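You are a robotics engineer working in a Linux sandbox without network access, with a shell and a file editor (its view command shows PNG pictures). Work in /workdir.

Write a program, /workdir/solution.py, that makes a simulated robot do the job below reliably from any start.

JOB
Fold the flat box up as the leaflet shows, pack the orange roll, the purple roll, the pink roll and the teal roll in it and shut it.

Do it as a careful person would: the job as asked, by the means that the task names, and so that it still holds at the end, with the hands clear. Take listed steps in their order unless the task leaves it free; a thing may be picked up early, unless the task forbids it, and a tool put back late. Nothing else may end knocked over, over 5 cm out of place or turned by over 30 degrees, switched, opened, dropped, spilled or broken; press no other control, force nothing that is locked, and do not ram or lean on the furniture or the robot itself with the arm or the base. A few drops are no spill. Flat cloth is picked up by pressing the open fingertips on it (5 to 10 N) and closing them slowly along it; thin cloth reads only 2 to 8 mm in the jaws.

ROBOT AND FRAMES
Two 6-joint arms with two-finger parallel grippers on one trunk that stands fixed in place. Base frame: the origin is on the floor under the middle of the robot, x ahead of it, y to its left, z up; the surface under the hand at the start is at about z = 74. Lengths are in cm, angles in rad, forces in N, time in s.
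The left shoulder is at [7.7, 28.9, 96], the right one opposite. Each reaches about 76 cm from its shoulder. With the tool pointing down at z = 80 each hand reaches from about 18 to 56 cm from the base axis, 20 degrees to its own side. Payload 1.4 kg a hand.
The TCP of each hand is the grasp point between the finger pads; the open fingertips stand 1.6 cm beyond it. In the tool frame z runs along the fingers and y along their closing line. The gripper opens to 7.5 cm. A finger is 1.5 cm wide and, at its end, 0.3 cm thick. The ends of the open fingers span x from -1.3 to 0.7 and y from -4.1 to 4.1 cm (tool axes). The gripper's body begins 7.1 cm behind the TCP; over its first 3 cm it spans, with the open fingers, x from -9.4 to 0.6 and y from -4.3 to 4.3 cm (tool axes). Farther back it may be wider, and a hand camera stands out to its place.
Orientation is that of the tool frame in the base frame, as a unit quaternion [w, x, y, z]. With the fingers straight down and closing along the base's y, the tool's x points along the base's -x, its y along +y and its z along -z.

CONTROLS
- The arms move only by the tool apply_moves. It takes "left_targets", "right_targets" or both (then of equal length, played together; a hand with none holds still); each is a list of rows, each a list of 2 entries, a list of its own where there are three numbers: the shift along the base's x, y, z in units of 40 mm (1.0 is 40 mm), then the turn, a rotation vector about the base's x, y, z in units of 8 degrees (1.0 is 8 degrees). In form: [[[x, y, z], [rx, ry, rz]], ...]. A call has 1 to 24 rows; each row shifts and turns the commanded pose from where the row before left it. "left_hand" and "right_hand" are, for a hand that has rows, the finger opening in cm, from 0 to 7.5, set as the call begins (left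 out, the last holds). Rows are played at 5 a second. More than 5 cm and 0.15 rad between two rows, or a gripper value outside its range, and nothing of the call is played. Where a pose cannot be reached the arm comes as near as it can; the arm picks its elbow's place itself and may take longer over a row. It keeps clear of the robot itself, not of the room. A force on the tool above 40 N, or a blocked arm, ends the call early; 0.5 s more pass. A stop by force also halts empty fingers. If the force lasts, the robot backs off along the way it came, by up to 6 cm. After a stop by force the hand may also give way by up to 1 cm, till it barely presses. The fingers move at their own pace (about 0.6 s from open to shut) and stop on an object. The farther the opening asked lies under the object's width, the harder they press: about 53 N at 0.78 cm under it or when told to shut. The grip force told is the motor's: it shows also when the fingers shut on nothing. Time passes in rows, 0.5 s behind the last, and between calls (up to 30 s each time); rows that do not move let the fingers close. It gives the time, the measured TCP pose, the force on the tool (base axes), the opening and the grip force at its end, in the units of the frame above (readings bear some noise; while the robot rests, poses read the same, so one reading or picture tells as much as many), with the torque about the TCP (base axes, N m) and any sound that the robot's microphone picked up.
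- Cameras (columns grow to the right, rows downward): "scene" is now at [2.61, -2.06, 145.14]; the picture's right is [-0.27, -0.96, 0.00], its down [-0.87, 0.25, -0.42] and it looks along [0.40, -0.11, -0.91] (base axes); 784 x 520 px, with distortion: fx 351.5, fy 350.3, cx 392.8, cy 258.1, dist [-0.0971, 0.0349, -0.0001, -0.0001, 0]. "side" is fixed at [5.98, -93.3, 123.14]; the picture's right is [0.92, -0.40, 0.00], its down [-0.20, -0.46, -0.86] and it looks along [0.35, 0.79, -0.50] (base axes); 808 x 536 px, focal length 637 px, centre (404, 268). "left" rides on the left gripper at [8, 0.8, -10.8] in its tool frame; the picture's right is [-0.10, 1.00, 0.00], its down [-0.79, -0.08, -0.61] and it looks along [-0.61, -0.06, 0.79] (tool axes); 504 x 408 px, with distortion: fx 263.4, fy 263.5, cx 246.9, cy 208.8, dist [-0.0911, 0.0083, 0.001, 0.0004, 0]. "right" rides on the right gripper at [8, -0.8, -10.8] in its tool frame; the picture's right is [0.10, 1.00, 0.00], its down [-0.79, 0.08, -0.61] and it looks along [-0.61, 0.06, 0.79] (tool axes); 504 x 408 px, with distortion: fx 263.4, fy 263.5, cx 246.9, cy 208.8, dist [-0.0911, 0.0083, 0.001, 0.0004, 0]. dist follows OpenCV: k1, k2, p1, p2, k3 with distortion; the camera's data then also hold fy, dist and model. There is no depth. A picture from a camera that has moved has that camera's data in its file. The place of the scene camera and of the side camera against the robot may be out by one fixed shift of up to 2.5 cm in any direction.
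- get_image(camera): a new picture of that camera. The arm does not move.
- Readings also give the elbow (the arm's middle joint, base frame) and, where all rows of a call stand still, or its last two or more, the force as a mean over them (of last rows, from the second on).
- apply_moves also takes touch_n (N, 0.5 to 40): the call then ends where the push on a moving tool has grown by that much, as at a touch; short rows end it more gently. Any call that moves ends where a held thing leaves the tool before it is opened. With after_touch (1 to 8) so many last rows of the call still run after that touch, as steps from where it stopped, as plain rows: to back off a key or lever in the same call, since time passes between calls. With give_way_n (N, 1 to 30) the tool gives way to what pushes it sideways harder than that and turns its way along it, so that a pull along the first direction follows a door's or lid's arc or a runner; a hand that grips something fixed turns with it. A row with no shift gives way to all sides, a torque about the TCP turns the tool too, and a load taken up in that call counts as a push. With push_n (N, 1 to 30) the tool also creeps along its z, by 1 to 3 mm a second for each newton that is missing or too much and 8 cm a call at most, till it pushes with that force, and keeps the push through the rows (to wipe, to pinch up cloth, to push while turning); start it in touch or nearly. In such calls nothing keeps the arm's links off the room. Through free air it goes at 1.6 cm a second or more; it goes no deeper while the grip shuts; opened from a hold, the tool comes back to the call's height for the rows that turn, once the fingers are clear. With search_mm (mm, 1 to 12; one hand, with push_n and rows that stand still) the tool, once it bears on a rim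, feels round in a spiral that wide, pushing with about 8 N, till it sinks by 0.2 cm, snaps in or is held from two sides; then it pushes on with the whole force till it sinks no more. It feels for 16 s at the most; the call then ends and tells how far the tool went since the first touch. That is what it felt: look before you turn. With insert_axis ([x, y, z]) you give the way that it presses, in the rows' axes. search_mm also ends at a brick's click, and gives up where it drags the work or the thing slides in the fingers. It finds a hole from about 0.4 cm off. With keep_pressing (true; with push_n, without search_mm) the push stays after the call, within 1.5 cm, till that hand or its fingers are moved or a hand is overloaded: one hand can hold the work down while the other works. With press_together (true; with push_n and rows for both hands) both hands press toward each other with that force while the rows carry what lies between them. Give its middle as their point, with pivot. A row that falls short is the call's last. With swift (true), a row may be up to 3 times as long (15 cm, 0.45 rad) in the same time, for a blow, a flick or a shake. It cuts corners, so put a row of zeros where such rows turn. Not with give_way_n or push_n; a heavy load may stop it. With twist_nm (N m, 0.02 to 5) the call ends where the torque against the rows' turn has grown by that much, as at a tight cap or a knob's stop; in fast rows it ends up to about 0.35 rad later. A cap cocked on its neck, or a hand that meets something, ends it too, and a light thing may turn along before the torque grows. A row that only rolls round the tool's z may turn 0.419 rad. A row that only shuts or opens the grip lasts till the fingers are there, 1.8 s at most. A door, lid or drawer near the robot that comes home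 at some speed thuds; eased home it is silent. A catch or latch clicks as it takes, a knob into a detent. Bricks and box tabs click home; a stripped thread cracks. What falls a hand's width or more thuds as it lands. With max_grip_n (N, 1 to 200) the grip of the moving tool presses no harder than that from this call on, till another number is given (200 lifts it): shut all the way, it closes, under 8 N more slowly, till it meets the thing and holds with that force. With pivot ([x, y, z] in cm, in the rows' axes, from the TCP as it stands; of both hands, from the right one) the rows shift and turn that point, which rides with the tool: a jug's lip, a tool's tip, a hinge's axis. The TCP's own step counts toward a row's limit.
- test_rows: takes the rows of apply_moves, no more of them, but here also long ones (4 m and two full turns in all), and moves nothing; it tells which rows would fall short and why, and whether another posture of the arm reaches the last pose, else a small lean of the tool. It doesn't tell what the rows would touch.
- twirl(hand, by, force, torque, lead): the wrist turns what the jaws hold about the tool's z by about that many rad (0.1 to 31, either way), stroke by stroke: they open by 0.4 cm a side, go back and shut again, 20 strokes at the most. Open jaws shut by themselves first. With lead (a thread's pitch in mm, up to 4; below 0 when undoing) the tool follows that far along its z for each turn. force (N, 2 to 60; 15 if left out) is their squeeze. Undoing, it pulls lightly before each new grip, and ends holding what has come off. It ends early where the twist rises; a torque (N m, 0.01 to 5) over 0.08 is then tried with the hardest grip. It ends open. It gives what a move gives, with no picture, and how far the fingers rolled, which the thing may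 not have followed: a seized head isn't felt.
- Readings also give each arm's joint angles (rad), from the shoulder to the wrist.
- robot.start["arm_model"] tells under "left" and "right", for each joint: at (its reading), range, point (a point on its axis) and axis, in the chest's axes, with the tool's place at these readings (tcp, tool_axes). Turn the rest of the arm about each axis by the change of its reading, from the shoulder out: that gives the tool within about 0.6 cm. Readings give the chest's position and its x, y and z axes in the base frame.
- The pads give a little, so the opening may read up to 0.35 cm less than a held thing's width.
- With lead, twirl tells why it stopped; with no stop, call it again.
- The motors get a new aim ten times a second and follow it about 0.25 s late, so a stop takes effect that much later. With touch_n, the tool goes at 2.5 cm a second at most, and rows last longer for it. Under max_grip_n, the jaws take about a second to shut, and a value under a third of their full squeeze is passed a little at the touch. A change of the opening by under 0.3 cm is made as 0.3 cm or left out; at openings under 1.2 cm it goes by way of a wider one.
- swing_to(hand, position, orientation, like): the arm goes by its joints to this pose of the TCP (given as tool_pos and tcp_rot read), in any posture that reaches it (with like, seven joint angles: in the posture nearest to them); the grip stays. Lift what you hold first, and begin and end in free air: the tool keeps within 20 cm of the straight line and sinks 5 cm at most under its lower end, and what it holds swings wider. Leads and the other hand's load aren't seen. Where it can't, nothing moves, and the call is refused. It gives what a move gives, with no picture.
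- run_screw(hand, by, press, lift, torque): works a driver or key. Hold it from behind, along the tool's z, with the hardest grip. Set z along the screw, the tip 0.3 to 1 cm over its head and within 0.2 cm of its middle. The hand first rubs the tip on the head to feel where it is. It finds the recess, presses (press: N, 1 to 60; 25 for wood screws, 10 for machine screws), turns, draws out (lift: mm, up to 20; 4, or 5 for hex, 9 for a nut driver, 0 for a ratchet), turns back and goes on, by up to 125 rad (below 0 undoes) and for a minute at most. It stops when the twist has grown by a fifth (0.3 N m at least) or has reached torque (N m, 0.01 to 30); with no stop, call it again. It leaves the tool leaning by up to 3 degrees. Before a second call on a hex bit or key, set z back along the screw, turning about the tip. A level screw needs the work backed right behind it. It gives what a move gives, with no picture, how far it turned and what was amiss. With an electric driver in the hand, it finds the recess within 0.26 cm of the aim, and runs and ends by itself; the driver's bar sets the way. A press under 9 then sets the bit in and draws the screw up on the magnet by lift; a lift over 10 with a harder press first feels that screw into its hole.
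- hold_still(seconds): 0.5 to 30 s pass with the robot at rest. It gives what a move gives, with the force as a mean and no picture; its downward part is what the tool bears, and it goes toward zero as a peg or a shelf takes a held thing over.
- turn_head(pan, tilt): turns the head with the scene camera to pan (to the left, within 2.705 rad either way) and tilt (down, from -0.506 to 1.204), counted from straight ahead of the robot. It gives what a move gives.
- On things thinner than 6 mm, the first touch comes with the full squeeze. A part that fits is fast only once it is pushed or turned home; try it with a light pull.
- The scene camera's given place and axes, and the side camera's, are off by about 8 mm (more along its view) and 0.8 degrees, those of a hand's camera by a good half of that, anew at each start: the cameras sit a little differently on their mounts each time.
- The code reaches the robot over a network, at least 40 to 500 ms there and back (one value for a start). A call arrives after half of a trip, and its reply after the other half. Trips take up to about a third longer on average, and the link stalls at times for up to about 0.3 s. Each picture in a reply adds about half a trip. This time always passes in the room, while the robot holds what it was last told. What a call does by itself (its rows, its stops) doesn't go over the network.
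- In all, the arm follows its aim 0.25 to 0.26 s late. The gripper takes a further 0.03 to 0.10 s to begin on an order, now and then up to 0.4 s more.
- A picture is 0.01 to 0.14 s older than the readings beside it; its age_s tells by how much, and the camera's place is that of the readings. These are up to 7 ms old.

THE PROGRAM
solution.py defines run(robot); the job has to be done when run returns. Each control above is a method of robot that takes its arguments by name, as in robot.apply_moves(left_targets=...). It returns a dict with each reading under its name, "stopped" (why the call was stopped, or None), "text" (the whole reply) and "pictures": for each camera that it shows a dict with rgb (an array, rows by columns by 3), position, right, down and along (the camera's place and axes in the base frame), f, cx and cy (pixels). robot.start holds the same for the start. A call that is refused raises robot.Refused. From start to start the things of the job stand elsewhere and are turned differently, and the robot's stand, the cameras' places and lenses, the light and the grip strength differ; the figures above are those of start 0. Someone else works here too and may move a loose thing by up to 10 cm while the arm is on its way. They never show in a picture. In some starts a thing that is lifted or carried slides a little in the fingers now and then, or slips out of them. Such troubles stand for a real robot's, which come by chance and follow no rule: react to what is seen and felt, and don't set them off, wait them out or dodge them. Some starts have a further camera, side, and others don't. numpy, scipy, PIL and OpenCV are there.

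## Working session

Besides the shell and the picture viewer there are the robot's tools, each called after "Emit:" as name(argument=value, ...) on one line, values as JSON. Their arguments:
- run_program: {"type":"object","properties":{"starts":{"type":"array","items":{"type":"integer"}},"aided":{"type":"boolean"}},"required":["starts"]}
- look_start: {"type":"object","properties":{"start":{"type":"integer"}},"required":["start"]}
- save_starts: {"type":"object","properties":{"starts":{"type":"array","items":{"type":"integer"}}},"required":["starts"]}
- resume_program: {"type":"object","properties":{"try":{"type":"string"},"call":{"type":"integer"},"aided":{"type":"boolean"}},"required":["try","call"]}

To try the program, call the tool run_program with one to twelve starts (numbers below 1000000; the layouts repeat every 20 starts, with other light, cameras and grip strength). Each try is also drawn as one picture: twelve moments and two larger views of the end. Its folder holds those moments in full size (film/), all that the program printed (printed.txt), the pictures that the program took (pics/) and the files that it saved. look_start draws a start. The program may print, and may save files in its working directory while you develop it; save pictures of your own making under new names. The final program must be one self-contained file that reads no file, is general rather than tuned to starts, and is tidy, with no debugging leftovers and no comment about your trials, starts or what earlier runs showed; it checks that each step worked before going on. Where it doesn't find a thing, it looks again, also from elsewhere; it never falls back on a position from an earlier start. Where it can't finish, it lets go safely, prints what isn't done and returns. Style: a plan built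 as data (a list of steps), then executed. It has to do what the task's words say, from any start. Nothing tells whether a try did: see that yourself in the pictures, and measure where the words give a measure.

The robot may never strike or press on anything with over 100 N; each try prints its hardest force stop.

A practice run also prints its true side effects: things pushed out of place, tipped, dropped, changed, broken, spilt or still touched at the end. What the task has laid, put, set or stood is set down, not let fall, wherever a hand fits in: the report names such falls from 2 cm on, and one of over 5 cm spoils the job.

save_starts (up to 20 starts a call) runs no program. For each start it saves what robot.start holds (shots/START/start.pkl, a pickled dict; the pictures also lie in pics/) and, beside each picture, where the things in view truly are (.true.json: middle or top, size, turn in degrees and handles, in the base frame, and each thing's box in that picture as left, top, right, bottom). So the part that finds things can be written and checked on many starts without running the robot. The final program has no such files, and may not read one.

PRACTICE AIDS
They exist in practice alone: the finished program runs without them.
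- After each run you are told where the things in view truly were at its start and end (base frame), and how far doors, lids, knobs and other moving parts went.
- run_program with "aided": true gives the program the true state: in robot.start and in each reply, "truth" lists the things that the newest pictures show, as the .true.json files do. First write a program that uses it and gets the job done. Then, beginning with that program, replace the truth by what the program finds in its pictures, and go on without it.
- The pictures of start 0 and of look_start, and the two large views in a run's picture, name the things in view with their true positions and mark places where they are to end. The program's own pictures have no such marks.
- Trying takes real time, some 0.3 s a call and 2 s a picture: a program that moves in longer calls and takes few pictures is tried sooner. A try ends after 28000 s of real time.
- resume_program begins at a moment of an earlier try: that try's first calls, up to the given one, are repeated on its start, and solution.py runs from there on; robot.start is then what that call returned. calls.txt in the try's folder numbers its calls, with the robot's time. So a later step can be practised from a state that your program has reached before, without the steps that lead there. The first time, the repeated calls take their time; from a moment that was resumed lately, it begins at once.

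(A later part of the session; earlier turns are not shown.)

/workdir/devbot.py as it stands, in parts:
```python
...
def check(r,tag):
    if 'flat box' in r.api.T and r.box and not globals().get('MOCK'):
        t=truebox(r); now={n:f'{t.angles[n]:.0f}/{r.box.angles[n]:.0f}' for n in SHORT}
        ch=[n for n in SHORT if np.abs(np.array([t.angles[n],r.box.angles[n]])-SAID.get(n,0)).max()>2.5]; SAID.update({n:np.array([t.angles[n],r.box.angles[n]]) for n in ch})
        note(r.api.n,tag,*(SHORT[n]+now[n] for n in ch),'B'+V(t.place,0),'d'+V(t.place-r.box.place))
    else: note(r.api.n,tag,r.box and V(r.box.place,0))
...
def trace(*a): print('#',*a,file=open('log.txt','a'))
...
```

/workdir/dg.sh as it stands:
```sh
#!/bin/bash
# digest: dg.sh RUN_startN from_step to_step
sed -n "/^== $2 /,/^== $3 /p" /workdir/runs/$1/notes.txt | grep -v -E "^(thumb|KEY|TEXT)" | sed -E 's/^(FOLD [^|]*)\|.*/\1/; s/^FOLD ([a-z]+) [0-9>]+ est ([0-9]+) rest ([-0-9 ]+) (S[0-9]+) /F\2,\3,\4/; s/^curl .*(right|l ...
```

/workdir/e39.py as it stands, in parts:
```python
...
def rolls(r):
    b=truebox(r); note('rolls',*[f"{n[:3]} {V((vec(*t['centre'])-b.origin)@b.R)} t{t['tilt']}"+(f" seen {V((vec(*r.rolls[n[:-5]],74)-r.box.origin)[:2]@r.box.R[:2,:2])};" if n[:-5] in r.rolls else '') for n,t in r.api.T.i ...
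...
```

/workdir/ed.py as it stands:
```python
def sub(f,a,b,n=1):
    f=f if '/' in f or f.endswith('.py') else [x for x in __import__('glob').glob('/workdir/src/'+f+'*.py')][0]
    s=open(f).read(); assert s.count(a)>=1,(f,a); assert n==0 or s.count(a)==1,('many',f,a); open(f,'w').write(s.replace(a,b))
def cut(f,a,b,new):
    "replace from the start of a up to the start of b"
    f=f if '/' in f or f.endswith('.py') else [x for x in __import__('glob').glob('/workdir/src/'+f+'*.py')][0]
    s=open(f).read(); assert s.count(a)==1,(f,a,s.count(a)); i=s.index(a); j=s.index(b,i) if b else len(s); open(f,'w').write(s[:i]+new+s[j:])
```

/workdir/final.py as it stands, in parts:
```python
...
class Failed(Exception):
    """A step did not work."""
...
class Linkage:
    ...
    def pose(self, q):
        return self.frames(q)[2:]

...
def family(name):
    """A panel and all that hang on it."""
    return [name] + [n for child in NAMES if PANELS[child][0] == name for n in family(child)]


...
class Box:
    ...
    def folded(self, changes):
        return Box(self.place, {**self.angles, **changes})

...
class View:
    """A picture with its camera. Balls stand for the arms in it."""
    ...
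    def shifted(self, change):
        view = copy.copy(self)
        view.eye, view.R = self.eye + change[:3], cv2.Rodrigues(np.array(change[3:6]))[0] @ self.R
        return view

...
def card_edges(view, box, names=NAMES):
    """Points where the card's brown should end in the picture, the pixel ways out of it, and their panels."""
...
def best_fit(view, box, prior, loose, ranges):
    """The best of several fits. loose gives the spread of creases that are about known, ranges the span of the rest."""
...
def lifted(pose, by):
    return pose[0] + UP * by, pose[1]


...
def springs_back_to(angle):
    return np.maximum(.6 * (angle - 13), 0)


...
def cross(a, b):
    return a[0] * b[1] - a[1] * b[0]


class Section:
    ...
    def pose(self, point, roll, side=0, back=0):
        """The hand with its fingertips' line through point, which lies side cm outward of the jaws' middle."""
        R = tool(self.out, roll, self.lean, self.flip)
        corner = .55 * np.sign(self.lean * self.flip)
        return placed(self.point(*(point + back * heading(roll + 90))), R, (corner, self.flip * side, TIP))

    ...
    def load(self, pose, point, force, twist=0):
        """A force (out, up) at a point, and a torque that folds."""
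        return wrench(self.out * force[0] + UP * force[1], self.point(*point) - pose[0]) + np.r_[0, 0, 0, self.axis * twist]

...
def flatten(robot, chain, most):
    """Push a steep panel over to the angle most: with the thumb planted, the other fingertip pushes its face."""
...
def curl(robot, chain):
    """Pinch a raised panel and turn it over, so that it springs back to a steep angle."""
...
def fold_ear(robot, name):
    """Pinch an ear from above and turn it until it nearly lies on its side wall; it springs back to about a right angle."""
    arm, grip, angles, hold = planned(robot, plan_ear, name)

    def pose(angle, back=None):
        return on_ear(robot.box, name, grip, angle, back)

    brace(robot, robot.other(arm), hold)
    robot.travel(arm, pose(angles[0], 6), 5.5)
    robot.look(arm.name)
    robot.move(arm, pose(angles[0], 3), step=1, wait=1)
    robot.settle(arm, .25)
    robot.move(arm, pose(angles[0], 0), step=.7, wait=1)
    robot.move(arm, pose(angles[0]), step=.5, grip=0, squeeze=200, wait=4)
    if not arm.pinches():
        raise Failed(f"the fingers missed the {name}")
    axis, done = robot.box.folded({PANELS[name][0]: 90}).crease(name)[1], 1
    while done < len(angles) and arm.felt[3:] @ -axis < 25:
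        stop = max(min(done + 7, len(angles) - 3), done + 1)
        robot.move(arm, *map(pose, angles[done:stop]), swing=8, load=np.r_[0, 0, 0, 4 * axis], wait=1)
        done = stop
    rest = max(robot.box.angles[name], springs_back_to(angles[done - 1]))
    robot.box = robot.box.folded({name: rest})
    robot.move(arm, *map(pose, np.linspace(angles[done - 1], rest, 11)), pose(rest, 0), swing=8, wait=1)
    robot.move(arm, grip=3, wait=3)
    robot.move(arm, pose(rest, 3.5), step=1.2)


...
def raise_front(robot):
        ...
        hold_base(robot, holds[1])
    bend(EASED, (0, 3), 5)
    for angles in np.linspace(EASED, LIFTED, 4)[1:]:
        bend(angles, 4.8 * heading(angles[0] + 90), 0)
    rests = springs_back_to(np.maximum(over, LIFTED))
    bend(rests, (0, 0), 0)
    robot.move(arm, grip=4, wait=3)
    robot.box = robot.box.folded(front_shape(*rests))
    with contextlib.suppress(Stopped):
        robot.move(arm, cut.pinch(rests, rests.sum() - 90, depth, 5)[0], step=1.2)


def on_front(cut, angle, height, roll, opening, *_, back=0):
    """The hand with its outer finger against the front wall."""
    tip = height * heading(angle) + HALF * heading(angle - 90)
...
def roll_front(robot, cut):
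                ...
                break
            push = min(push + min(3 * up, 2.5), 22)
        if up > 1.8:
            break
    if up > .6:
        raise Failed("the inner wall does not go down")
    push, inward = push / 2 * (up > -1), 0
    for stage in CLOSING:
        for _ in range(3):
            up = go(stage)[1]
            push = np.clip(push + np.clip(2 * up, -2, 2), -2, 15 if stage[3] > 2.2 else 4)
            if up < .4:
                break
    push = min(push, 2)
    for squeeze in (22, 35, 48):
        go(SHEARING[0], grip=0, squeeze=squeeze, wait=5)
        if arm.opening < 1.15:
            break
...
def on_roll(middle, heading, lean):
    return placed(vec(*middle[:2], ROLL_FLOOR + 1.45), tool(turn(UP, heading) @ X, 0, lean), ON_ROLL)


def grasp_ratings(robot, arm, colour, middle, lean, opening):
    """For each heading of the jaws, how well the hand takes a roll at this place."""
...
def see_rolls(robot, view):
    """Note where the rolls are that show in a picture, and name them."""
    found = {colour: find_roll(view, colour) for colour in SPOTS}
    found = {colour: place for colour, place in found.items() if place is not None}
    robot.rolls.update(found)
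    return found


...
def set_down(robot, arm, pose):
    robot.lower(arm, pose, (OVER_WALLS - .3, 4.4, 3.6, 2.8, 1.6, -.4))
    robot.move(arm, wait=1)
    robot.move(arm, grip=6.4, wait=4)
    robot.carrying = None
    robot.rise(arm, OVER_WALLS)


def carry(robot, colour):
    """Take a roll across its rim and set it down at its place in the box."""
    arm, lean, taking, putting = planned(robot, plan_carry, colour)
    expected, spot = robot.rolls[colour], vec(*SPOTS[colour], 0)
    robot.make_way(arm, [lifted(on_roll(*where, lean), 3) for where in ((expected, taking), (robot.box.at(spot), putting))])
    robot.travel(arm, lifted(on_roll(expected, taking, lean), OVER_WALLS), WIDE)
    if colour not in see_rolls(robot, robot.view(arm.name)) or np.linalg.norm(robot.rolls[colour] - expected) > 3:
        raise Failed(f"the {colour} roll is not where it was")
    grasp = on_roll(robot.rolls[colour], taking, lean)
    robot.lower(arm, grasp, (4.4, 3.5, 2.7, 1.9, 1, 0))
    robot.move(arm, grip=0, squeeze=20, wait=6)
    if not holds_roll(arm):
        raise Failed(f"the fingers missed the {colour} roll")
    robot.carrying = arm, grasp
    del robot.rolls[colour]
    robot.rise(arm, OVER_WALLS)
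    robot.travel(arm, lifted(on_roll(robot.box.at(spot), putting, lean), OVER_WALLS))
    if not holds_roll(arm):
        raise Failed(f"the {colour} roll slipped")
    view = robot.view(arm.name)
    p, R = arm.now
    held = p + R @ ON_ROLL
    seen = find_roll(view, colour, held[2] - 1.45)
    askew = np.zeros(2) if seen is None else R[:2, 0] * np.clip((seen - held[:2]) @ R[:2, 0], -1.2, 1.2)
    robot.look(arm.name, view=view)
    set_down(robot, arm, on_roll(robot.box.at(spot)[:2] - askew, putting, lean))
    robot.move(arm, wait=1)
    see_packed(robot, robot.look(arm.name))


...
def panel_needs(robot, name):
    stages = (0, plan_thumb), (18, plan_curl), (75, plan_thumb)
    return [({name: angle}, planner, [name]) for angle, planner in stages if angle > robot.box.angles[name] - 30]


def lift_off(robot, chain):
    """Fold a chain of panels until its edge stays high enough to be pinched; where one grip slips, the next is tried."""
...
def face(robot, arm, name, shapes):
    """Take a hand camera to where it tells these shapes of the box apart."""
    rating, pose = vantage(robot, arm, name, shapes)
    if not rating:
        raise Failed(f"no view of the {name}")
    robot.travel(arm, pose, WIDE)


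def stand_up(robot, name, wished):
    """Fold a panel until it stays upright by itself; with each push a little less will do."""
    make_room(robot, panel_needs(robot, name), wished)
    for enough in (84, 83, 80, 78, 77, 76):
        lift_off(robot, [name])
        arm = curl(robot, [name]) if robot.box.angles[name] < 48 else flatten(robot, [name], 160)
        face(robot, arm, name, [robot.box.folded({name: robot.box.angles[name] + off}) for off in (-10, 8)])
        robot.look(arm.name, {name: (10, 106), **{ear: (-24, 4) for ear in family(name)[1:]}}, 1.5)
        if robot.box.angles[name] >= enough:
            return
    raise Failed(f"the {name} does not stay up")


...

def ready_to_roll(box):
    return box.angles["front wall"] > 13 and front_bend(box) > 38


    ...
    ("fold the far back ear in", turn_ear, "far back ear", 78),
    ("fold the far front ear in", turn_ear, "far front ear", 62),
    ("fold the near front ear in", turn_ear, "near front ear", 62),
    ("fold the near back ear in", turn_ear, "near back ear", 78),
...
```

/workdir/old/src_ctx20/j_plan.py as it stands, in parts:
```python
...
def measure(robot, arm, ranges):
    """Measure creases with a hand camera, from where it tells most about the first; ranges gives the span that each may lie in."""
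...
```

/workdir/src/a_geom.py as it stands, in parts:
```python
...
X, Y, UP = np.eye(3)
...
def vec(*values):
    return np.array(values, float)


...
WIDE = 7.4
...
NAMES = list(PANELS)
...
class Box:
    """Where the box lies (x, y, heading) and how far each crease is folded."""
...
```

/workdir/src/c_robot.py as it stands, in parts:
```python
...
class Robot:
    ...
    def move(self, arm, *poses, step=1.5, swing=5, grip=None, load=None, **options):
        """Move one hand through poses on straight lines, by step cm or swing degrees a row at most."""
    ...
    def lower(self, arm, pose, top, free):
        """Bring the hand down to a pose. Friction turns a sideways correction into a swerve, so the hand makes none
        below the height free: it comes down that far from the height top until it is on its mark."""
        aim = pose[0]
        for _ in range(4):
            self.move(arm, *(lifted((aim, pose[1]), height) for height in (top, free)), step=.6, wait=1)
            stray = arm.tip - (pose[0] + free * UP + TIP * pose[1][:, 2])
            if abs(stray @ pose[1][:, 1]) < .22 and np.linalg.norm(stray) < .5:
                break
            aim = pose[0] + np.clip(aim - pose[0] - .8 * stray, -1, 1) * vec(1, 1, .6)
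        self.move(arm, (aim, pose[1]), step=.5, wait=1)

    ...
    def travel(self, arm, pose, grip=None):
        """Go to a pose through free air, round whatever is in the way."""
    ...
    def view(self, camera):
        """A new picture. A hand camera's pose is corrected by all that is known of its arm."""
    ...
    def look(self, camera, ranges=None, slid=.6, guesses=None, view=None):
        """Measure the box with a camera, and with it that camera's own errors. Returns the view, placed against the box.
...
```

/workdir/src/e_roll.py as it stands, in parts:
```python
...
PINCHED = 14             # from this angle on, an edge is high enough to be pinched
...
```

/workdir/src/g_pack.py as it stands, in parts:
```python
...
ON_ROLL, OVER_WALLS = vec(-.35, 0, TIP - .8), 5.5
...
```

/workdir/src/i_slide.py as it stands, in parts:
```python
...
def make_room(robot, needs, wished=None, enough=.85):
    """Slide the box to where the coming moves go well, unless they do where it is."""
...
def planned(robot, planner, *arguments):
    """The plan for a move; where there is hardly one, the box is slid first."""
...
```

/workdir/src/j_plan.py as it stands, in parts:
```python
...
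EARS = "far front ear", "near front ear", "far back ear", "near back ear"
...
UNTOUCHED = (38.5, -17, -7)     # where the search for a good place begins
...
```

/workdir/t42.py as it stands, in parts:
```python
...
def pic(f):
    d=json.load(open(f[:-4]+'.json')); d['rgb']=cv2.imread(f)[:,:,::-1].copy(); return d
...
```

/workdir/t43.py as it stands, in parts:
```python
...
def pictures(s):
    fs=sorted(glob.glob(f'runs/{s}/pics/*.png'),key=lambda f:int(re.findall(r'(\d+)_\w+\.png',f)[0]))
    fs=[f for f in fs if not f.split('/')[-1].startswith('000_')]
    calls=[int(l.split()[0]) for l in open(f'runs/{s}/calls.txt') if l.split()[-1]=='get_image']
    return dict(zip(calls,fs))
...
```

```bash
cd /workdir && grep -E "^# (look|FAILED|==|curl|thumb|ear|brace)" runs/114_start70/log.txt | sed -n '/== 5/,$p' | cut -c1-110 | head -40; echo; grep -E "^# (look|FAILED|==|curl|thumb|ear|brace)" runs/114_start60/log.txt | sed -n '/== 5/,$p' | cut -c1-110 | tail -32; grep -n "robot.look(" src/*.py | cut -c1-170
```

```text
# == 5 fold the near side up call 181
# look right 88/89 -0.3,-0.1,0.1 0.2,0.1,-0.1 [485]
# look right 86/86 -0.3,-0.1,0.1 0.1,0.0,-3.2 [497]
# thumb ['near side'] right 3 0 1 38.0 rest 0 inset 3.0 depth 0.0
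# look right 150/169 -0.1,0.0,-0.1 -0.2,0.3,-0.6 [754]
# thumb ['near side'] right 1.5 0 1 38.0 rest 5 inset 3.0 depth 0.2
# look right 150/172 -0.3,-0.2,-0.1 -0.2,0.3,1.0 [770]
# curl ['near side'] right -3 0 1 -10.0 45.0 1.5
# look right 144/151 -0.2,0.0,0.0 -0.1,0.1,0.7 [683]
# look right 65/176 -3.3,-0.9,-0.1 0.1,0.1,1.6 [494, 542]
# FAILED the box is not seen where it should be
# look scene 313/470 -0.5,-1.1,0.0 0.0,0.1,1.6 [1353, 1346, 1197, 1345]
# thumb ['near side'] right -3 0 -1 38.0 rest 73 inset 4.8 depth 2.4
# look right 45/133 1.9,-1.3,0.0 0.0,0.1,-4.5 [775, 789]
# FAILED the box is not seen where it should be
# look scene 319/470 -1.0,-1.3,0.0 0.0,0.1,2.0 [1352, 1341, 1349, 1341]
# thumb ['near side'] right -3 0 -1 38.0 rest 73 inset 4.8 depth 2.4
# look right 48/132 1.8,-1.3,0.0 0.0,0.1,-4.5 [780, 794]
# FAILED the box is not seen where it should be
# look scene 316/472 -1.0,-1.3,0.0 0.0,0.1,2.0 [1352, 1344, 1352, 1345]
# thumb ['near side'] right -3 0 -1 38.0 rest 73 inset 4.8 depth 2.4
# look right 45/128 1.9,-1.4,0.0 0.1,0.1,-4.7 [752, 766]
# FAILED the box is not seen where it should be
# look scene 315/473 -0.1,0.0,0.0 0.0,0.1,0.0 [1349, 1341, 1349, 1341]
# thumb ['near side'] right -3 0 -1 38.0 rest 73 inset 4.8 depth 2.4
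# look right 44/132 1.9,-1.4,0.0 0.0,0.1,-4.4 [788, 799]
# FAILED the box is not seen where it should be
# look scene 318/472 0.0,0.1,0.0 0.0,0.1,0.0 [1347, 1338, 1348, 1340]
# thumb ['near side'] right -3 0 -1 38.0 rest 73 inset 4.8 depth 2.4
# look right 47/130 1.9,-1.4,0.0 0.0,0.1,-4.5 [772, 784]
# FAILED the box is not seen where it should be
# look scene 318/470 -1.0,-1.2,0.0 -0.1,0.1,2.0 [1350, 1342, 1350, 1342]
# thumb ['near side'] right -3 0 -1 38.0 rest 73 inset 4.8 depth 2.4
# look right 48/129 1.9,-1.4,0.0 0.0,0.1,-4.6 [767, 779]
# FAILED the box is not seen where it should be

# look right 80/206 -0.3,-0.1,0.0 0.0,-0.1,-0.3 [377, 368]
# FAILED the box is not seen where it should be
# look scene 346/397 0.2,0.0,0.0 0.1,0.1,-0.1 [1400, 1400]
# ear far back ear right [ 10.32 -11.95   0.  ] [-0.91  0.42  0.  ] 1 [-15.07 159.93]
# brace left [-0.  15.5  0.3] [ 0.7  0.1 -0.7]
# look right 87/219 -0.2,-0.2,0.0 0.1,-0.1,-0.5 [380, 372]
# FAILED the box is not seen where it should be
# look scene 351/397 0.2,-0.1,0.0 0.1,0.1,0.0 [1398, 1398]
# ear far back ear right [ 10.32 -11.95   0.  ] [-0.91  0.42  0.  ] 1 [-15.07 159.93]
# brace left [ 0.  15.5  0.3] [ 0.7  0.1 -0.7]
# look right 91/218 -0.1,-0.3,0.0 0.1,-0.1,-0.5 [373, 365]
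# FAILED the box is not seen where it should be
# look scene 350/397 0.2,0.0,0.0 0.0,0.1,0.0 [1403, 1403]
# ear far back ear right [ 10.32 -11.95   0.  ] [-0.91  0.42  0.  ] 1 [-15.07 159.93]
# brace left [-0.  15.5  0.3] [ 0.7  0.1 -0.7]
# look right 90/216 -0.1,-0.2,0.0 0.1,-0.1,-0.5 [369, 360]
# FAILED the box is not seen where it should be
# look scene 344/397 0.1,0.0,0.0 0.0,0.1,0.0 [1399, 1399]
# ear far back ear right [ 10.32 -11.95   0.  ] [-0.91  0.42  0.  ] 1 [-15.07 159.93]
# brace left [-0.  15.5  0.3] [ 0.7  0.1 -0.7]
# look right 92/219 -0.1,-0.2,0.0 0.1,-0.1,-0.4 [373, 364]
# FAILED the box is not seen where it should be
# look scene 346/397 0.0,0.0,0.0 0.0,0.1,0.0 [1402, 1402]
# ear far back ear right [ 10.32 -11.95   0.  ] [-0.91  0.42  0.  ] 1 [-15.07 159.93]
# brace left [-0.  15.5  0.3] [ 0.7  0.1 -0.7]
# look right 84/214 -0.2,-0.2,0.0 0.1,-0.1,-0.5 [368, 361]
# FAILED the box is not seen where it should be
# look scene 344/397 0.2,-0.1,0.0 0.0,0.0,0.0 [1399, 1399]
# ear far back ear right [ 10.32 -11.95   0.  ] [-0.91  0.42  0.  ] 1 [-15.07 159.93]
# brace left [ 0.  15.5  0.3] [ 0.7  0.1 -0.7]
# look right 85/214 -0.1,-0.3,0.0 0.1,-0.1,-0.5 [361, 352]
# FAILED the box is not seen where it should be
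src/e_roll.py:182:    robot.look(arm.name)
src/e_roll.py:259:    robot.look(arm.name)
src/f_twist.py:119:    robot.look(arm.name)
src/g_front.py:151:    robot.look("left", {"front wall": (0, 62), "inner wall": (-30, 70)}, guesses=guesses)
src/g_front.py:252:    robot.look(arm.name)
src/g_pack.py:98:    robot.look(arm.name, view=view)
src/g_pack.py:101:    see_packed(robot, robot.look(arm.name))
src/h_lid.py:161:        robot.look(arm.name, {"back wall": (wall - 20, wall + 15), "lid": (lid - 12, lid + 12)})
src/h_lid.py:219:        robot.look(arm.name, {"lid": (AJAR - 15, 92), "flap": (40, 90)}, 1)
src/i_slide.py:64:    robot.look(arms[0].name)
src/i_slide.py:79:    robot.look(arms[0].name, slid=2)
src/j_plan.py:48:    return robot.look("scene", slid=1.5, guesses=guesses, view=view)
src/j_plan.py:90:            robot.look(name, slid=0)
src/j_plan.py:92:    robot.look("scene", slid=0)
src/j_plan.py:151:        robot.look(arm.name, {name: (10, 106), **{ear: (-24, 4) for ear in family(name)[1:]}}, 1.5)
src/j_plan.py:218:        robot.look(arm.name, {"back wall": (0, 45), "flap": (20, 80)})
```

```bash
cd /workdir && export OMP_NUM_THREADS=1 OPENBLAS_NUM_THREADS=1 && cat > t45.py <<'E'
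from t43 import *
import time
def saved(s,n,P=None):
    P=P or pictures(s); d,place,a,t,fresh=pickle.load(open(f'runs/{s}/look_{n:04d}.pkl','rb'))
    v=View(pic(P[n])); v.__dict__.update(d); return v,Box(place,a),t,fresh
def prior_of(view,box,far=1.5):
    link=-np.array([[*X,0,0,0],[*Y,0,0,0],np.radians([*np.cross(UP,view.eye-box.origin),*UP])]).T
    return link@np.diag(vec(far,far,3*far)**2)@link.T+np.diag(vec(.25,.25,.25,.01,.01,.01)**2)
def looks(s):
    "(call, step text, what came before) of all hand looks"
    out=[]; n=0; last=''
    for l in open(f'runs/{s}/log.txt'):
        if l[0]!='#': n=int(l.split()[0])
        elif l.startswith('# =='): step=l[5:].strip()
        elif l.startswith('# look') and 'scene' not in l: out.append((n+1,step,last))
        elif l.split()[1] in('thumb','curl','ear','vantage','slide','pack','back'): last=l.split()[1]
    return out
if __name__=='__main__':
  for s in sys.argv[1:]:
    P=pictures(s); o=[]
    for n,step,kind in looks(s):
        if kind=='vantage' and ('side' in step or 'wing' in step):
            name=re.findall(r'(\w+ (?:side|wing))',step)[0]
            try: view,box,t,fresh=saved(s,n,P)
            except Exception as e: continue
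            ears=family(name)[1:]; res=[]
            for start in (t[name]-4,20):
                b=box.folded({name:start,**{e:-5 for e in ears}})
                loose={k:3. for k in NAMES[1:] if b.angles[k] and k not in family(name)}
                fit=best_fit(view.shifted(vec(.3,-.3,0,0,0,.01)),b,prior_of(view,b),loose,{name:(0,88),**{e:(-10,0) for e in ears}})
                res.append(f'{fit.box.angles[name]:.0f}'+'!'*(not fit.good))
            o.append(f'{name[0]}{name.split()[1][0]} {t[name]:.0f}/{box.angles[name]:.0f}:'+','.join(res))
    print(s,' | '.join(o),flush=True)
E
(python3 t45.py 114_start{60,70,76,61} > /tmp/a.txt &  python3 t45.py 113_start{40,48} 112_start33 114_start62 > /tmp/b.txt; wait); cat /tmp/a.txt /tmp/b.txt
```

```text
114_start60 fs 72/69:69,26 | fs 82/80:79,79 | fs 84/82:81,81 | ns 71/69:69,69 | ns 83/80:80,80 | ns 86/104:81,81
114_start70 fs 74/73:74,74 | fs 81/79:79,79 | fs 83/81:81,81 | ns 12/56:12,11
114_start76 fs 74/72:72,72 | fs 82/80:80,80 | fs 84/81:81,81 | ns 71/68:68,68 | ns 81/78:78,78 | ns 82/90:90,41! | fw 74/71:71,71 | fw 88/84:83,83 | nw 67/63:63,63 | nw 84/78:79,79 | nw 90/85:85,85
114_start61 fs 78/75:75,75 | fs 84/82:82,82 | fs 86/84:84,84 | ns 66/63:63,63 | ns 83/79:79,79 | ns 85/82:82,82 | fw 79/75:75,75 | fw 88/83:83,83 | fw 94/89:89,89 | nw 70/66:66,66 | nw 87/82:82,82 | nw 94/102:89,89
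113_start40 fs 66/62:63,63 | fs 81/78:78,78 | fs 84/81:81,81 | ns 68/67:66,66 | ns 82/80:80,80 | ns 85/105:81,81 | fw 76/72:72,72 | fw 89/85:85,85 | nw 72/69:69,69 | nw 82/77:77,77 | nw 86/82:82,82
113_start48 fs 74/72:72,72 | fs 79/77:77,77 | fs 83/80:80,80 | ns 65/63:63,63 | ns 81/78:78,78 | ns 85/91:81,81 | fw 76/73:73,73 | fw 84/79:80,80 | fw 89/84:85,85 | nw 72/67:67,67 | nw 88/83:84,84
112_start33 fs 74/72:72,72 | fs 85/83:83,83 | ns 73/70:70,70 | ns 82/79:78,78 | ns 86/99:81,81 | fw 75/70:71,71 | fw 88/97:83,83 | nw 71/69:68,68 | nw 85/80:81,81 | nw 90/101:86,86
114_start62 fs 75/72:72,72 | fs 83/80:80,80 | fs 86/83:83,83 | ns 68/66:66,66 | ns 82/78:79,79 | ns 85/83:82,82 | fw 75/71:71,71 | fw 87/82:82,82 | fw 91/87:87,87 | nw 62/61:59,60 | nw 85/98:82,82
```

```bash
cd /workdir && export OMP_NUM_THREADS=1 OPENBLAS_NUM_THREADS=1 && cat > t46.py <<'E'
from t45 import *
for s in sys.argv[1:]:
    P=pictures(s); o=[]
    for n,step,kind in looks(s):
        if kind=='ear' and 'ear in' in step:
            try: view,box,t,fresh=saved(s,n,P)
            except Exception as e: continue
            for name in EARS:
                if name not in step and t[name]<30: continue
                shown=len(card_edges(view,box.folded({name:t[name]}),[name])[0])
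                if shown<10: continue
                res=[]
                for start in (-5,80):
                    b=box.folded({name:start}); loose={k:3. for k in NAMES[1:] if b.angles[k] and k!=name}
                    fit=best_fit(view.shifted(vec(.3,-.3,0,0,0,.01)),b,prior_of(view,b),loose,{name:(-12,88)})
                    res.append(f'{fit.box.angles[name]:.0f}'+'!'*(not fit.good))
                o.append(f'{"".join(w[0] for w in name.split()[:2])}{shown} {t[name]:.0f}:'+','.join(res))
    print(s[-2:],' | '.join(o),flush=True)
E
(python3 t46.py 114_start{65,76,61,72} > /tmp/a.txt &  python3 t46.py 114_start{62,63,74,77} > /tmp/b.txt; wait); cat /tmp/a.txt /tmp/b.txt; W=170 ./dg.sh 114_start65 6 10; grep -n "" runs/114_start65/log.txt | sed -n '/== 7/,/== 8/p' | cut -d: -f2- | cut -c1-150 | tail -16
```

```text
65 fb15 -6:76,76 | ff20 -6:-7,-7 | ff17 50:49,49 | nf35 -8:-8,-8 | fb18 88:87,86
76 fb14 -4:-5,-5 | ff16 -3:-4,-4 | ff18 82:80,80 | nf13 -2:-8,13 | fb22 88:87,83 | nb15 -3:-3,-3
61 fb17 -7:-7,-7 | ff19 -7:-7,-7 | ff21 84:81,81 | nf19 -7:-6,-6 | fb22 89:87,87 | nb18 -7:-7,-7
72 fb20 -9:-10,-10 | ff20 -8:-9,-9 | ff20 85:83,83 | nf21 -12:-10,-10 | fb21 89:88,88 | nb16 -12:-11,-11
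62 fb15 -6:76,76 | ff20 -6:-7,-7 | ff20 82:79,79 | nf34 -7:-6,-6 | fb21 88:86,86 | nb18 -7:-7,-7
63 fb15 -8:74,74 | ff21 -8:-9,-9 | ff18 82:79,79 | nf20 -7:-7,-7 | fb22 87:86,86 | nb19 -8:-7,-7
74 fb19 -12:88,88 | ff23 -12:-12,-12 | ff21 83:80,80 | nf33 -6:-6,-6 | fb22 88:88,88 | nb15 -7:-6,-6
77 fb20 -10:-11,-11 | ff21 -10:-10,-10 | ff18 66:65,65 | nf19 -8:-7,-7 | fb23 89:86,86 | nb19 -8:-8,-8

== 6 call 366;ear far back ear right [ 10.32 -11.95 0. ] [-0.82 0.57 0. ] 1 [ -5.87 162.13];brace left [-6. 15.5 0.3] [ 0.2 -0.2 -1. ];397 done 82s cpu 8 fbe88/89 B38,-18,-13 d-0.3,-0.7,-2.6;
== 7 call 397;ear far front ear right [10.32 12.35 0. ] [-1. 0. 0.] -1 [ 19.78 152.78];brace left [-6. 15.5 0.3] [ 0.7 -0.2 -0.7];420 done 54s cpu 6 ffe50/63 B40,-18,-5 d1.3,-1.2,5.6;
== 8 call 420;ear near front ear left [-10.32 12.35 0. ] [0.98 0.21 0. ] -1 [ 23.95 163.95];brace right [ 5. -18. 0.3] [ 0. 0. -1.];448 done 58s cpu 5 nfe88/91 B39,-18,-4 d0.1,-0.2,-0.3;
== 9 call 448;ear near back ear right [-10.32 -11.95 0. ] [0.98 0.21 0. ] 1 [-17. 165.];brace left [-0. 15.5 0.3] [ 0.3 -0.4 -0.9];477 done 58s cpu 3 nbe90/91 B39,-18,-5 d-0.4,-0.2,-2.2;
== 10 call 477;
407 brace:1424 L3 e-0.1,-0.2,0.0 r-1,0,0 F3,-2,1 T-9,-7,-3 o0.0g39 |  B37.8,-17.2,-12.0
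408 brace:1424 L2 e-0.1,-0.3,0.0 r-1,0,0 F2,-2,4 T-7,-3,-8 o0.0g39 d7/0.25/0.18 | 
409 brace:1424 L1 e-0.2,-0.4,0.0 r-1,0,0 F3,-2,5 T-8,-7,-5 o0.0g39 d7/0.24/0.17 | 
410 travel:931 R24 e0.2,-1.9,4.3 r1,-5,10 F-3,-3,-1 T1,-8,2 o5.5g0 d6/0.21/0.21 | 
411 travel:931 R8 e-0.1,0.0,0.0 r0,0,0 F1,0,1 T-3,2,4 o5.5g0 | 
# look right 147/173 0.0,-0.3,-0.1 -0.1,-0.1,0.2 [727]
413 fold_ear:1493 R4 e0.1,-0.2,0.1 r0,0,0 F0,0,1 T-3,0,3 o5.5g0 | 
414 fold_ear:1495 R6 e0.0,-0.1,0.1 r0,0,0 F0,-1,2 T-3,1,2 o5.5g0 | 
415 fold_ear:1496 R9 e1.1,0.5,0.2 r2,-1,-1 F6,3,0 T5,3,4 o0.2g51 | fs91 ffe18 B38.8,-17.2,-10.0
416 fold_ear:1502 R9 e0.5,0.2,0.1 r1,-1,-1 F-1,-2,0 T2,1,-2 o0.2g52 | fs92 ffe67 fw-2 iw1 B38.6,-17.2,-11.0
417 fold_ear:1502 R8 e0.8,2.7,0.5 r5,-2,-7 F-2,3,0 T-14,6,-93 o0.3g52 | ffe95 fw-4 B41.0,-17.3,0.0,0.4
418 fold_ear:1506 R13 e0.2,0.3,-0.3 r1,-1,1 F-2,-2,-1 T5,-2,7 o0.2g51 | ffe57 fw-2 B39.5,-17.7,-5.0,0.2
419 fold_ear:1507 R4 e-0.4,-0.1,-0.1 r0,1,1 F-4,-2,-1 T-2,-2,2 o3.0g0 | fs85 ffe51
420 fold_ear:1508 R3 e0.0,0.2,0.0 r1,0,1 F0,0,-1 T2,-3,2 o3.0g0 | 
# 420 done 54s cpu 6 ffe50/63 B40,-18,-5 d1.3,-1.2,5.6
# == 8 fold the near front ear in call 420
```

```bash
cd /workdir && python3 - <<'E'
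from ed import *
cut('j_plan','def stand_up(','def ready_to_roll','''def measure(robot, arm, name):
    """Look from close by how far a panel stands up."""
    face(robot, arm, name, [robot.box.folded({name: robot.box.angles[name] + off}) for off in (-10, 8)])
    robot.look(arm.name, {name: (0, 88), **{ear: (-10, 0) for ear in family(name)[1:]}}, 1.5)
    check(robot, "measured")


def stand_up(robot, name, wished):
    """Fold a panel until it stays upright by itself; with each push a little less will do."""
    if robot.box.angles[name] >= PINCHED:       # a try that broke off may have left it anywhere
        with contextlib.suppress(Failed):
            measure(robot, robot.arms["right"], name)
    make_room(robot, panel_needs(robot, name), wished)
    for enough in (84, 83, 80, 78, 77, 76):
        lift_off(robot, [name])
        measure(robot, curl(robot, [name]) if robot.box.angles[name] < 48 else flatten(robot, [name], 160), name)
        if robot.box.angles[name] >= enough:
            return
    raise Failed(f"the {name} does not stay up")


def turn_ear(robot, name, least):
    """Fold an ear in; it is folded again where the hand was held up well short of its plan."""
    make_room(robot, [({}, plan_ear, ear) for ear in EARS if robot.box.angles[ear] < 40], UNTOUCHED, .7)
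    for enough in (77, 74, least):
        hoped = fold_ear(robot, name)
        if robot.box.angles[name] >= max(least, min(enough, hoped - 5)):
            return
    raise Failed(f"the {name} does not stay in")


''')
sub('j_plan','"far front ear", 62','"far front ear", 68');sub('j_plan','"near front ear", 62','"near front ear", 68')
sub('f_twist','''    """Pinch an ear from above and turn it until it nearly lies on its side wall; it springs back to about a right angle."""''',
'''    """Pinch an ear from above and turn it until it nearly lies on its side wall; it springs back to about a right angle.

    Returns the angle that the ear keeps if the hand gets as far as planned.
    """''')
sub('f_twist','''    while done < len(angles) and arm.felt[3:] @ -axis < 25:
        stop = max(min(done + 7, len(angles) - 3), done + 1)
        robot.move(arm, *map(pose, angles[done:stop]), swing=8, load=np.r_[0, 0, 0, 4 * axis], wait=1)
        done = stop
''','''    with contextlib.suppress(Stopped):
        while done < len(angles) and arm.felt[3:] @ -axis < 25:
            stop = max(min(done + 7, len(angles) - 3), done + 1)
            robot.move(arm, *map(pose, angles[done:stop]), swing=8, load=np.r_[0, 0, 0, 4 * axis], wait=1)
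            done = stop
''')
sub('f_twist','''    robot.move(arm, pose(rest, 3.5), step=1.2)''','''    robot.move(arm, pose(rest, 3.5), step=1.2)
    return springs_back_to(angles[-1])''')
sub('g_pack','''    robot.lower(arm, pose, (OVER_WALLS - .3, 4.4, 3.6, 2.8, 1.6, -.4))
    robot.move(arm, wait=1)
''','''    robot.lower(arm, lifted(pose, -.4), OVER_WALLS + .9, 4.7)
    robot.move(arm, wait=1)
''')
sub('g_pack','''    robot.travel(arm, lifted(on_roll(expected, taking, lean), OVER_WALLS), WIDE)
    if colour not in see_rolls(robot, robot.view(arm.name)) or np.linalg.norm(robot.rolls[colour] - expected) > 3:
        raise Failed(f"the {colour} roll is not where it was")
    grasp = on_roll(robot.rolls[colour], taking, lean)
    robot.lower(arm, grasp, (4.4, 3.5, 2.7, 1.9, 1, 0))
''','''    robot.travel(arm, lifted(on_roll(expected, taking, lean), OVER_WALLS), WIDE)
    hoped = room()
    if colour not in see_rolls(robot, robot.view(arm.name)):
        raise Failed(f"the {colour} roll is not where it was")
    trace("room", hoped, room(), robot.rolls[colour] - expected)
    if np.linalg.norm(robot.rolls[colour] - expected) > 2 or room() < min(1.2, hoped - .4):
        return
    grasp = on_roll(robot.rolls[colour], taking, lean)
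    robot.lower(arm, grasp, 4.6, 2.7)
''')
sub('g_pack','''    """Take a roll across its rim and set it down at its place in the box."""
''','''    """Take a roll across its rim and set it down at its place in the box; it is left alone if the rolls have been moved."""
    def room():
        return grasp_ratings(robot, arm, colour, robot.rolls[colour], lean, WIDE)[taking // 15]

''')
sub('j_plan','''        for _ in range(3):
            if colour not in robot.packed''','''        for _ in range(4):
            if colour not in robot.packed''')
E
W=200 ./dg.sh 114_start62 12 14; cat src/i_slide.py | sed -n 84,140p; for s in 60 61 62 63 65 68 70 72 74 75 76 77; do echo $s $(grep -E "^(FAILED|STOP)" runs/114_start$s/notes.txt | cut -c1-60 | sed -E 's/STOP [0-9]+ stopped in row [0-9]+ of [0-9]+//' | sort | uniq -c | tr -s ' ' | tr '\n' ';'); done
```

```text
== 12 call 691;F5,8,S25;F10,14,S8;F17,30,S10;curl 3 10 1 -15.0 55.0 0.9;vantage 0.4;793 measured fwg75/71 B38,-18,-10 d1.4,0.6,-0.3;vantage 0.5;827 measured fwg87/82 B38,-18,-11 d1.5,0.7,-0.1;vantage 0.5;857 measured fwg91/87 B37,-18,-11 d1.5,0.6,0.5;857 done 339s cpu 24 B37,-18,-11 d1.5,0.6,0.5;
== 13 call 857;room 0 1 [ 39. -12. 0.];slide;F0,0,S25;F0,0,S20;F0,0,S20;F0,0,S25;F0,0,S13;F0,0,S25;F0,0,S20;F0,0,S20;F0,0,S25;F0,0,S13;F0,0,S25;F0,0,S20;FAILED the near wing does not come off the table;1112 failed B43,-11,4 d1.6,0.6,1.1;F0,0,S25;F0,0,S20;F0,0,S20;F0,0,S25;F0,0,S13;F0,0,S25;F0,0,S20;F0,0,S20;F0,0,S25;F0,0,S13;F0,0,S25;F0,0,S20;FAILED the near wing does not come off the table;1349 failed B46,-11,8 d1.5,0.7,1.1;F0,0,S25;F0,0,S20;F0,0,S20;F0,0,S25;F0,0,S13;F15,16,S25;curl 0 10 1 -25.0 35.0 0.9;FAILED the fingers missed the near wing;1501 failed nwg12/2 B47,-12,11 d1.3,0.7,0.5;F4,10,S8;F5,9,S10;F18,31,S6;curl 0 20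 1 -20.0 35.0 1.0;vantage 0.5;1596 measured nwg62/61 B47,-11,13 d1.7,0.9,0.5;vantage 0.6;1628 measured nwg85/98 B47,-11,14 d1.8,1.0,-0.1;1628 done 1405s cpu 229 B47,-11,14 d1.8,1.0,-0.1;
== 14 call 1628;
    trial, lowest = copy.copy(robot), 1
    if place[0] < NEAREST:
        return 0
    trial.bracing = None
    for angles, planner, *arguments in needs:
        trial.box = Box(place, {**robot.box.angles, **angles})
        lowest = min(lowest, planner(trial, *arguments)[0])
        if lowest <= floor:
            break
    return lowest


def best_place(robot, needs, wished, floor):
    """The free place that suits these needs best, if one is better than floor. The search spreads from a wished place."""
    box, places = robot.box, PLACES.copy()
    if not lies_flat(box, "lid", -26):
        places[:, 2] = box.place[2]
    tried, best, cramped = np.array([box.place]), (floor, None), min(table_room(robot, box), 0) - .3
    for place in places[np.argsort(apart(places, wished) + .3 * apart(places, box.place))]:
        spacing = 1.4 + len(tried) / 25
        if apart(tried, place).min() < spacing or table_room(robot, Box(place, box.angles)) < 0:
            continue
        if min(table_room(robot, each) for each in stages_to(box, place, 5)[1:-1]) < cramped:
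            continue
        tried = np.vstack([tried, place])
        best = max(best, (suitability(robot, place, needs, best[0]), place), key=lambda pair: pair[0])
        if best[0] >= 1.1 - len(tried) / 100 - .1 or len(tried) > 70:
            break
    return best


def make_room(robot, needs, wished=None, enough=.85):
    """Slide the box to where the coming moves go well, unless they do where it is."""
    rating = suitability(robot, robot.box.place, needs)
    if rating >= enough:
        return
    best, place = best_place(robot, needs, robot.box.place if wished is None else wished, max(rating, 0) * 1.2)
    note("room", [need[1].__name__ for need in needs], round(rating, 2), round(best, 2), place)
    for _ in range(3 if place is not None else 0):
        slide(robot, place)
        if apart(robot.box.place, place) < 1.2 or suitability(robot, robot.box.place, needs) >= .8 * best:
            break


def planned(robot, planner, *arguments):
    """The plan for a move; where there is hardly one, the box is slid first."""
    rating, plan = planner(robot, *arguments)
    if rating < .15 or robot.box.place[0] < NEAREST:
        make_room(robot, [({}, planner, *arguments)])
        rating, plan = planner(robot, *arguments)
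    if rating <= 0:
        raise Failed("the arms cannot reach the box as they need to")
    return plan
60 7 FAILED the box is not seen where it should be; 1 STOP 251 stopped in row 5 (right hand): the held thing left ; 1 STOP 98 stopped in row 4 (right hand): the held thing left t;
61 1 FAILED the fingers missed the near wing; 1 STOP 102 stopped in row 5 (right hand): the held thing left ; 1 STOP 234 stopped in row 3 (right hand): the held thing left ; 1 STOP 619 stopped in row 2 (left hand): the held thing left t; 1 STOP 623 stopped in row 2 (left hand): the held thing left t; 1 STOP 877 stopped in row 4 (right hand): the held thing left ; 1 STOP 918 stopped in row 5 (right hand): the held thing left ;
62 1 FAILED the fingers missed the near wing; 2 FAILED the near wing does not come off the table; 1 STOP 163 stopped in row 5 (right hand): the held thing left ; 1 STOP 313 stopped in row 4 (right hand): the held thing left ; 1 STOP 422 stopped in row 2 (left hand): the arm was blocked (; 1 STOP 634 stopped in row 2 (left hand): the held thing left t; 1 STOP 639 stopped in row 2 (left hand): the held thing left t; 1 STOP 644 stopped in row 2 (left hand): the held thing left t;
63 1 FAILED the fingers missed the near side; 1 FAILED the orange roll is not where it was; 1 STOP 113 stopped in row 4 (right hand): the held thing left ; 1 STOP 238 stopped in row 4 (right hand): the held thing left ; 1 STOP 665 stopped in row 2 (left hand): the held thing left t; 1 STOP 787 stopped in row 3 (right hand): the held thing left ; 1 STOP 887 stopped in row 5 (right hand): the held thing left ;
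65 7 FAILED the tabs do not go into their slots; 1 STOP 1052 stopped in row 2 (left hand): the held thing left ; 1 STOP 1065 stopped in row 2 (right hand): the force on the to; 1 STOP 1114 stopped in row 2 (left hand): the held thing left ; 1 STOP 128 stopped in row 4 (right hand): the held thing left ; 1 STOP 297 stopped in row 4 (right hand): the held thing left ; 1 STOP 688 stopped in row 2 (left hand): the held thing left t; 1 STOP 697 stopped in row 2 (left hand): the arm was blocked; ; 1 STOP 702 stopped in row 2 (left hand): the arm was blocked; ; 1 STOP 796 stopped in row 2 (left hand): the held thing left t; 1 STOP 810 stopped in row 2 (left hand): the held thing left t; 1 STOP 872 stopped in row 2 (left hand): the held thing left t; 1 STOP 885 stopped in row 2 (right hand): the force on the too; 1 STOP 934 stopped in row 2 (left hand): the held thing left t;
68 1 FAILED the fingers missed the far side; 1 STOP 1218 stopped in row 2 (left hand): the arm was blocked ; 1 STOP 123 stopped in row 5 (right hand): the held thing left ; 1 STOP 331 stopped in row 2 (right hand): the force on the too; 1 STOP 332 stopped in row 5 (right hand): the held thing left ; 1 STOP 867 stopped in row 2 (left hand): the held thing left t; 1 STOP 871 stopped in row 2 (left hand): the held thing left t; 1 STOP 876 stopped in row 2 (left hand): the held thing left t;
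70 7 FAILED the box is not seen where it should be; 1 STOP 109 stopped in row 3 (right hand): the held thing left ; 1 STOP 258 stopped in row 4 (right hand): the held thing left ; 1 STOP 262 stopped in row 4 (right hand): the held thing left ;
72 1 FAILED the fingers missed the purple roll; 6 FAILED the purple roll cannot be seen; 1 STOP 113 stopped in row 4 (right hand): the held thing left ; 1 STOP 258 stopped in row 5 (right hand): the held thing left ;
74 1 FAILED the fingers missed the teal roll; 6 FAILED the teal roll cannot be seen; 1 STOP 680 stopped in row 2 (left hand): the held thing left t;
75 1 STOP 1136 stopped in row 1 (left hand): the arm was blocked ; 1 STOP 123 stopped in row 3 (right hand): the held thing left ; 1 STOP 246 stopped in row 1 (right hand): the force on the too; 1 STOP 283 stopped in row 4 (right hand): the held thing left ; 1 STOP 494 stopped in row 2 (left hand): the arm was blocked (; 1 STOP 869 stopped in row 6 (right hand): the held thing left ;
76 1 FAILED the purple roll is not where it was; 1 STOP 1081 stopped in row 1 (left hand): the arm was blocked ; 1 STOP 697 stopped in row 2 (left hand): the held thing left t;
77 1 FAILED the fingers missed the far wing; 1 FAILED the fingers missed the near side; 1 STOP 1068 stopped in row 1 (left hand): the arm was blocked ; 1 STOP 215 stopped in row 1 (right hand): the force on the too; 1 STOP 249 stopped in row 4 (right hand): the held thing left ; 1 STOP 622 stopped in row 2 (left hand): the held thing left t; 1 STOP 627 stopped in row 2 (left hand): the held thing left t; 1 STOP 632 stopped in row 2 (left hand): the held thing left t; 1 STOP 633 stopped in row 1 (left hand): the held thing left t; 1 STOP 757 stopped in row 4 (right hand): the held thing left ; 1 STOP 759 stopped in row 4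 (right hand): the held thing left ; 1 STOP 950 stopped in row 3 (right hand): the held thing left ;
```

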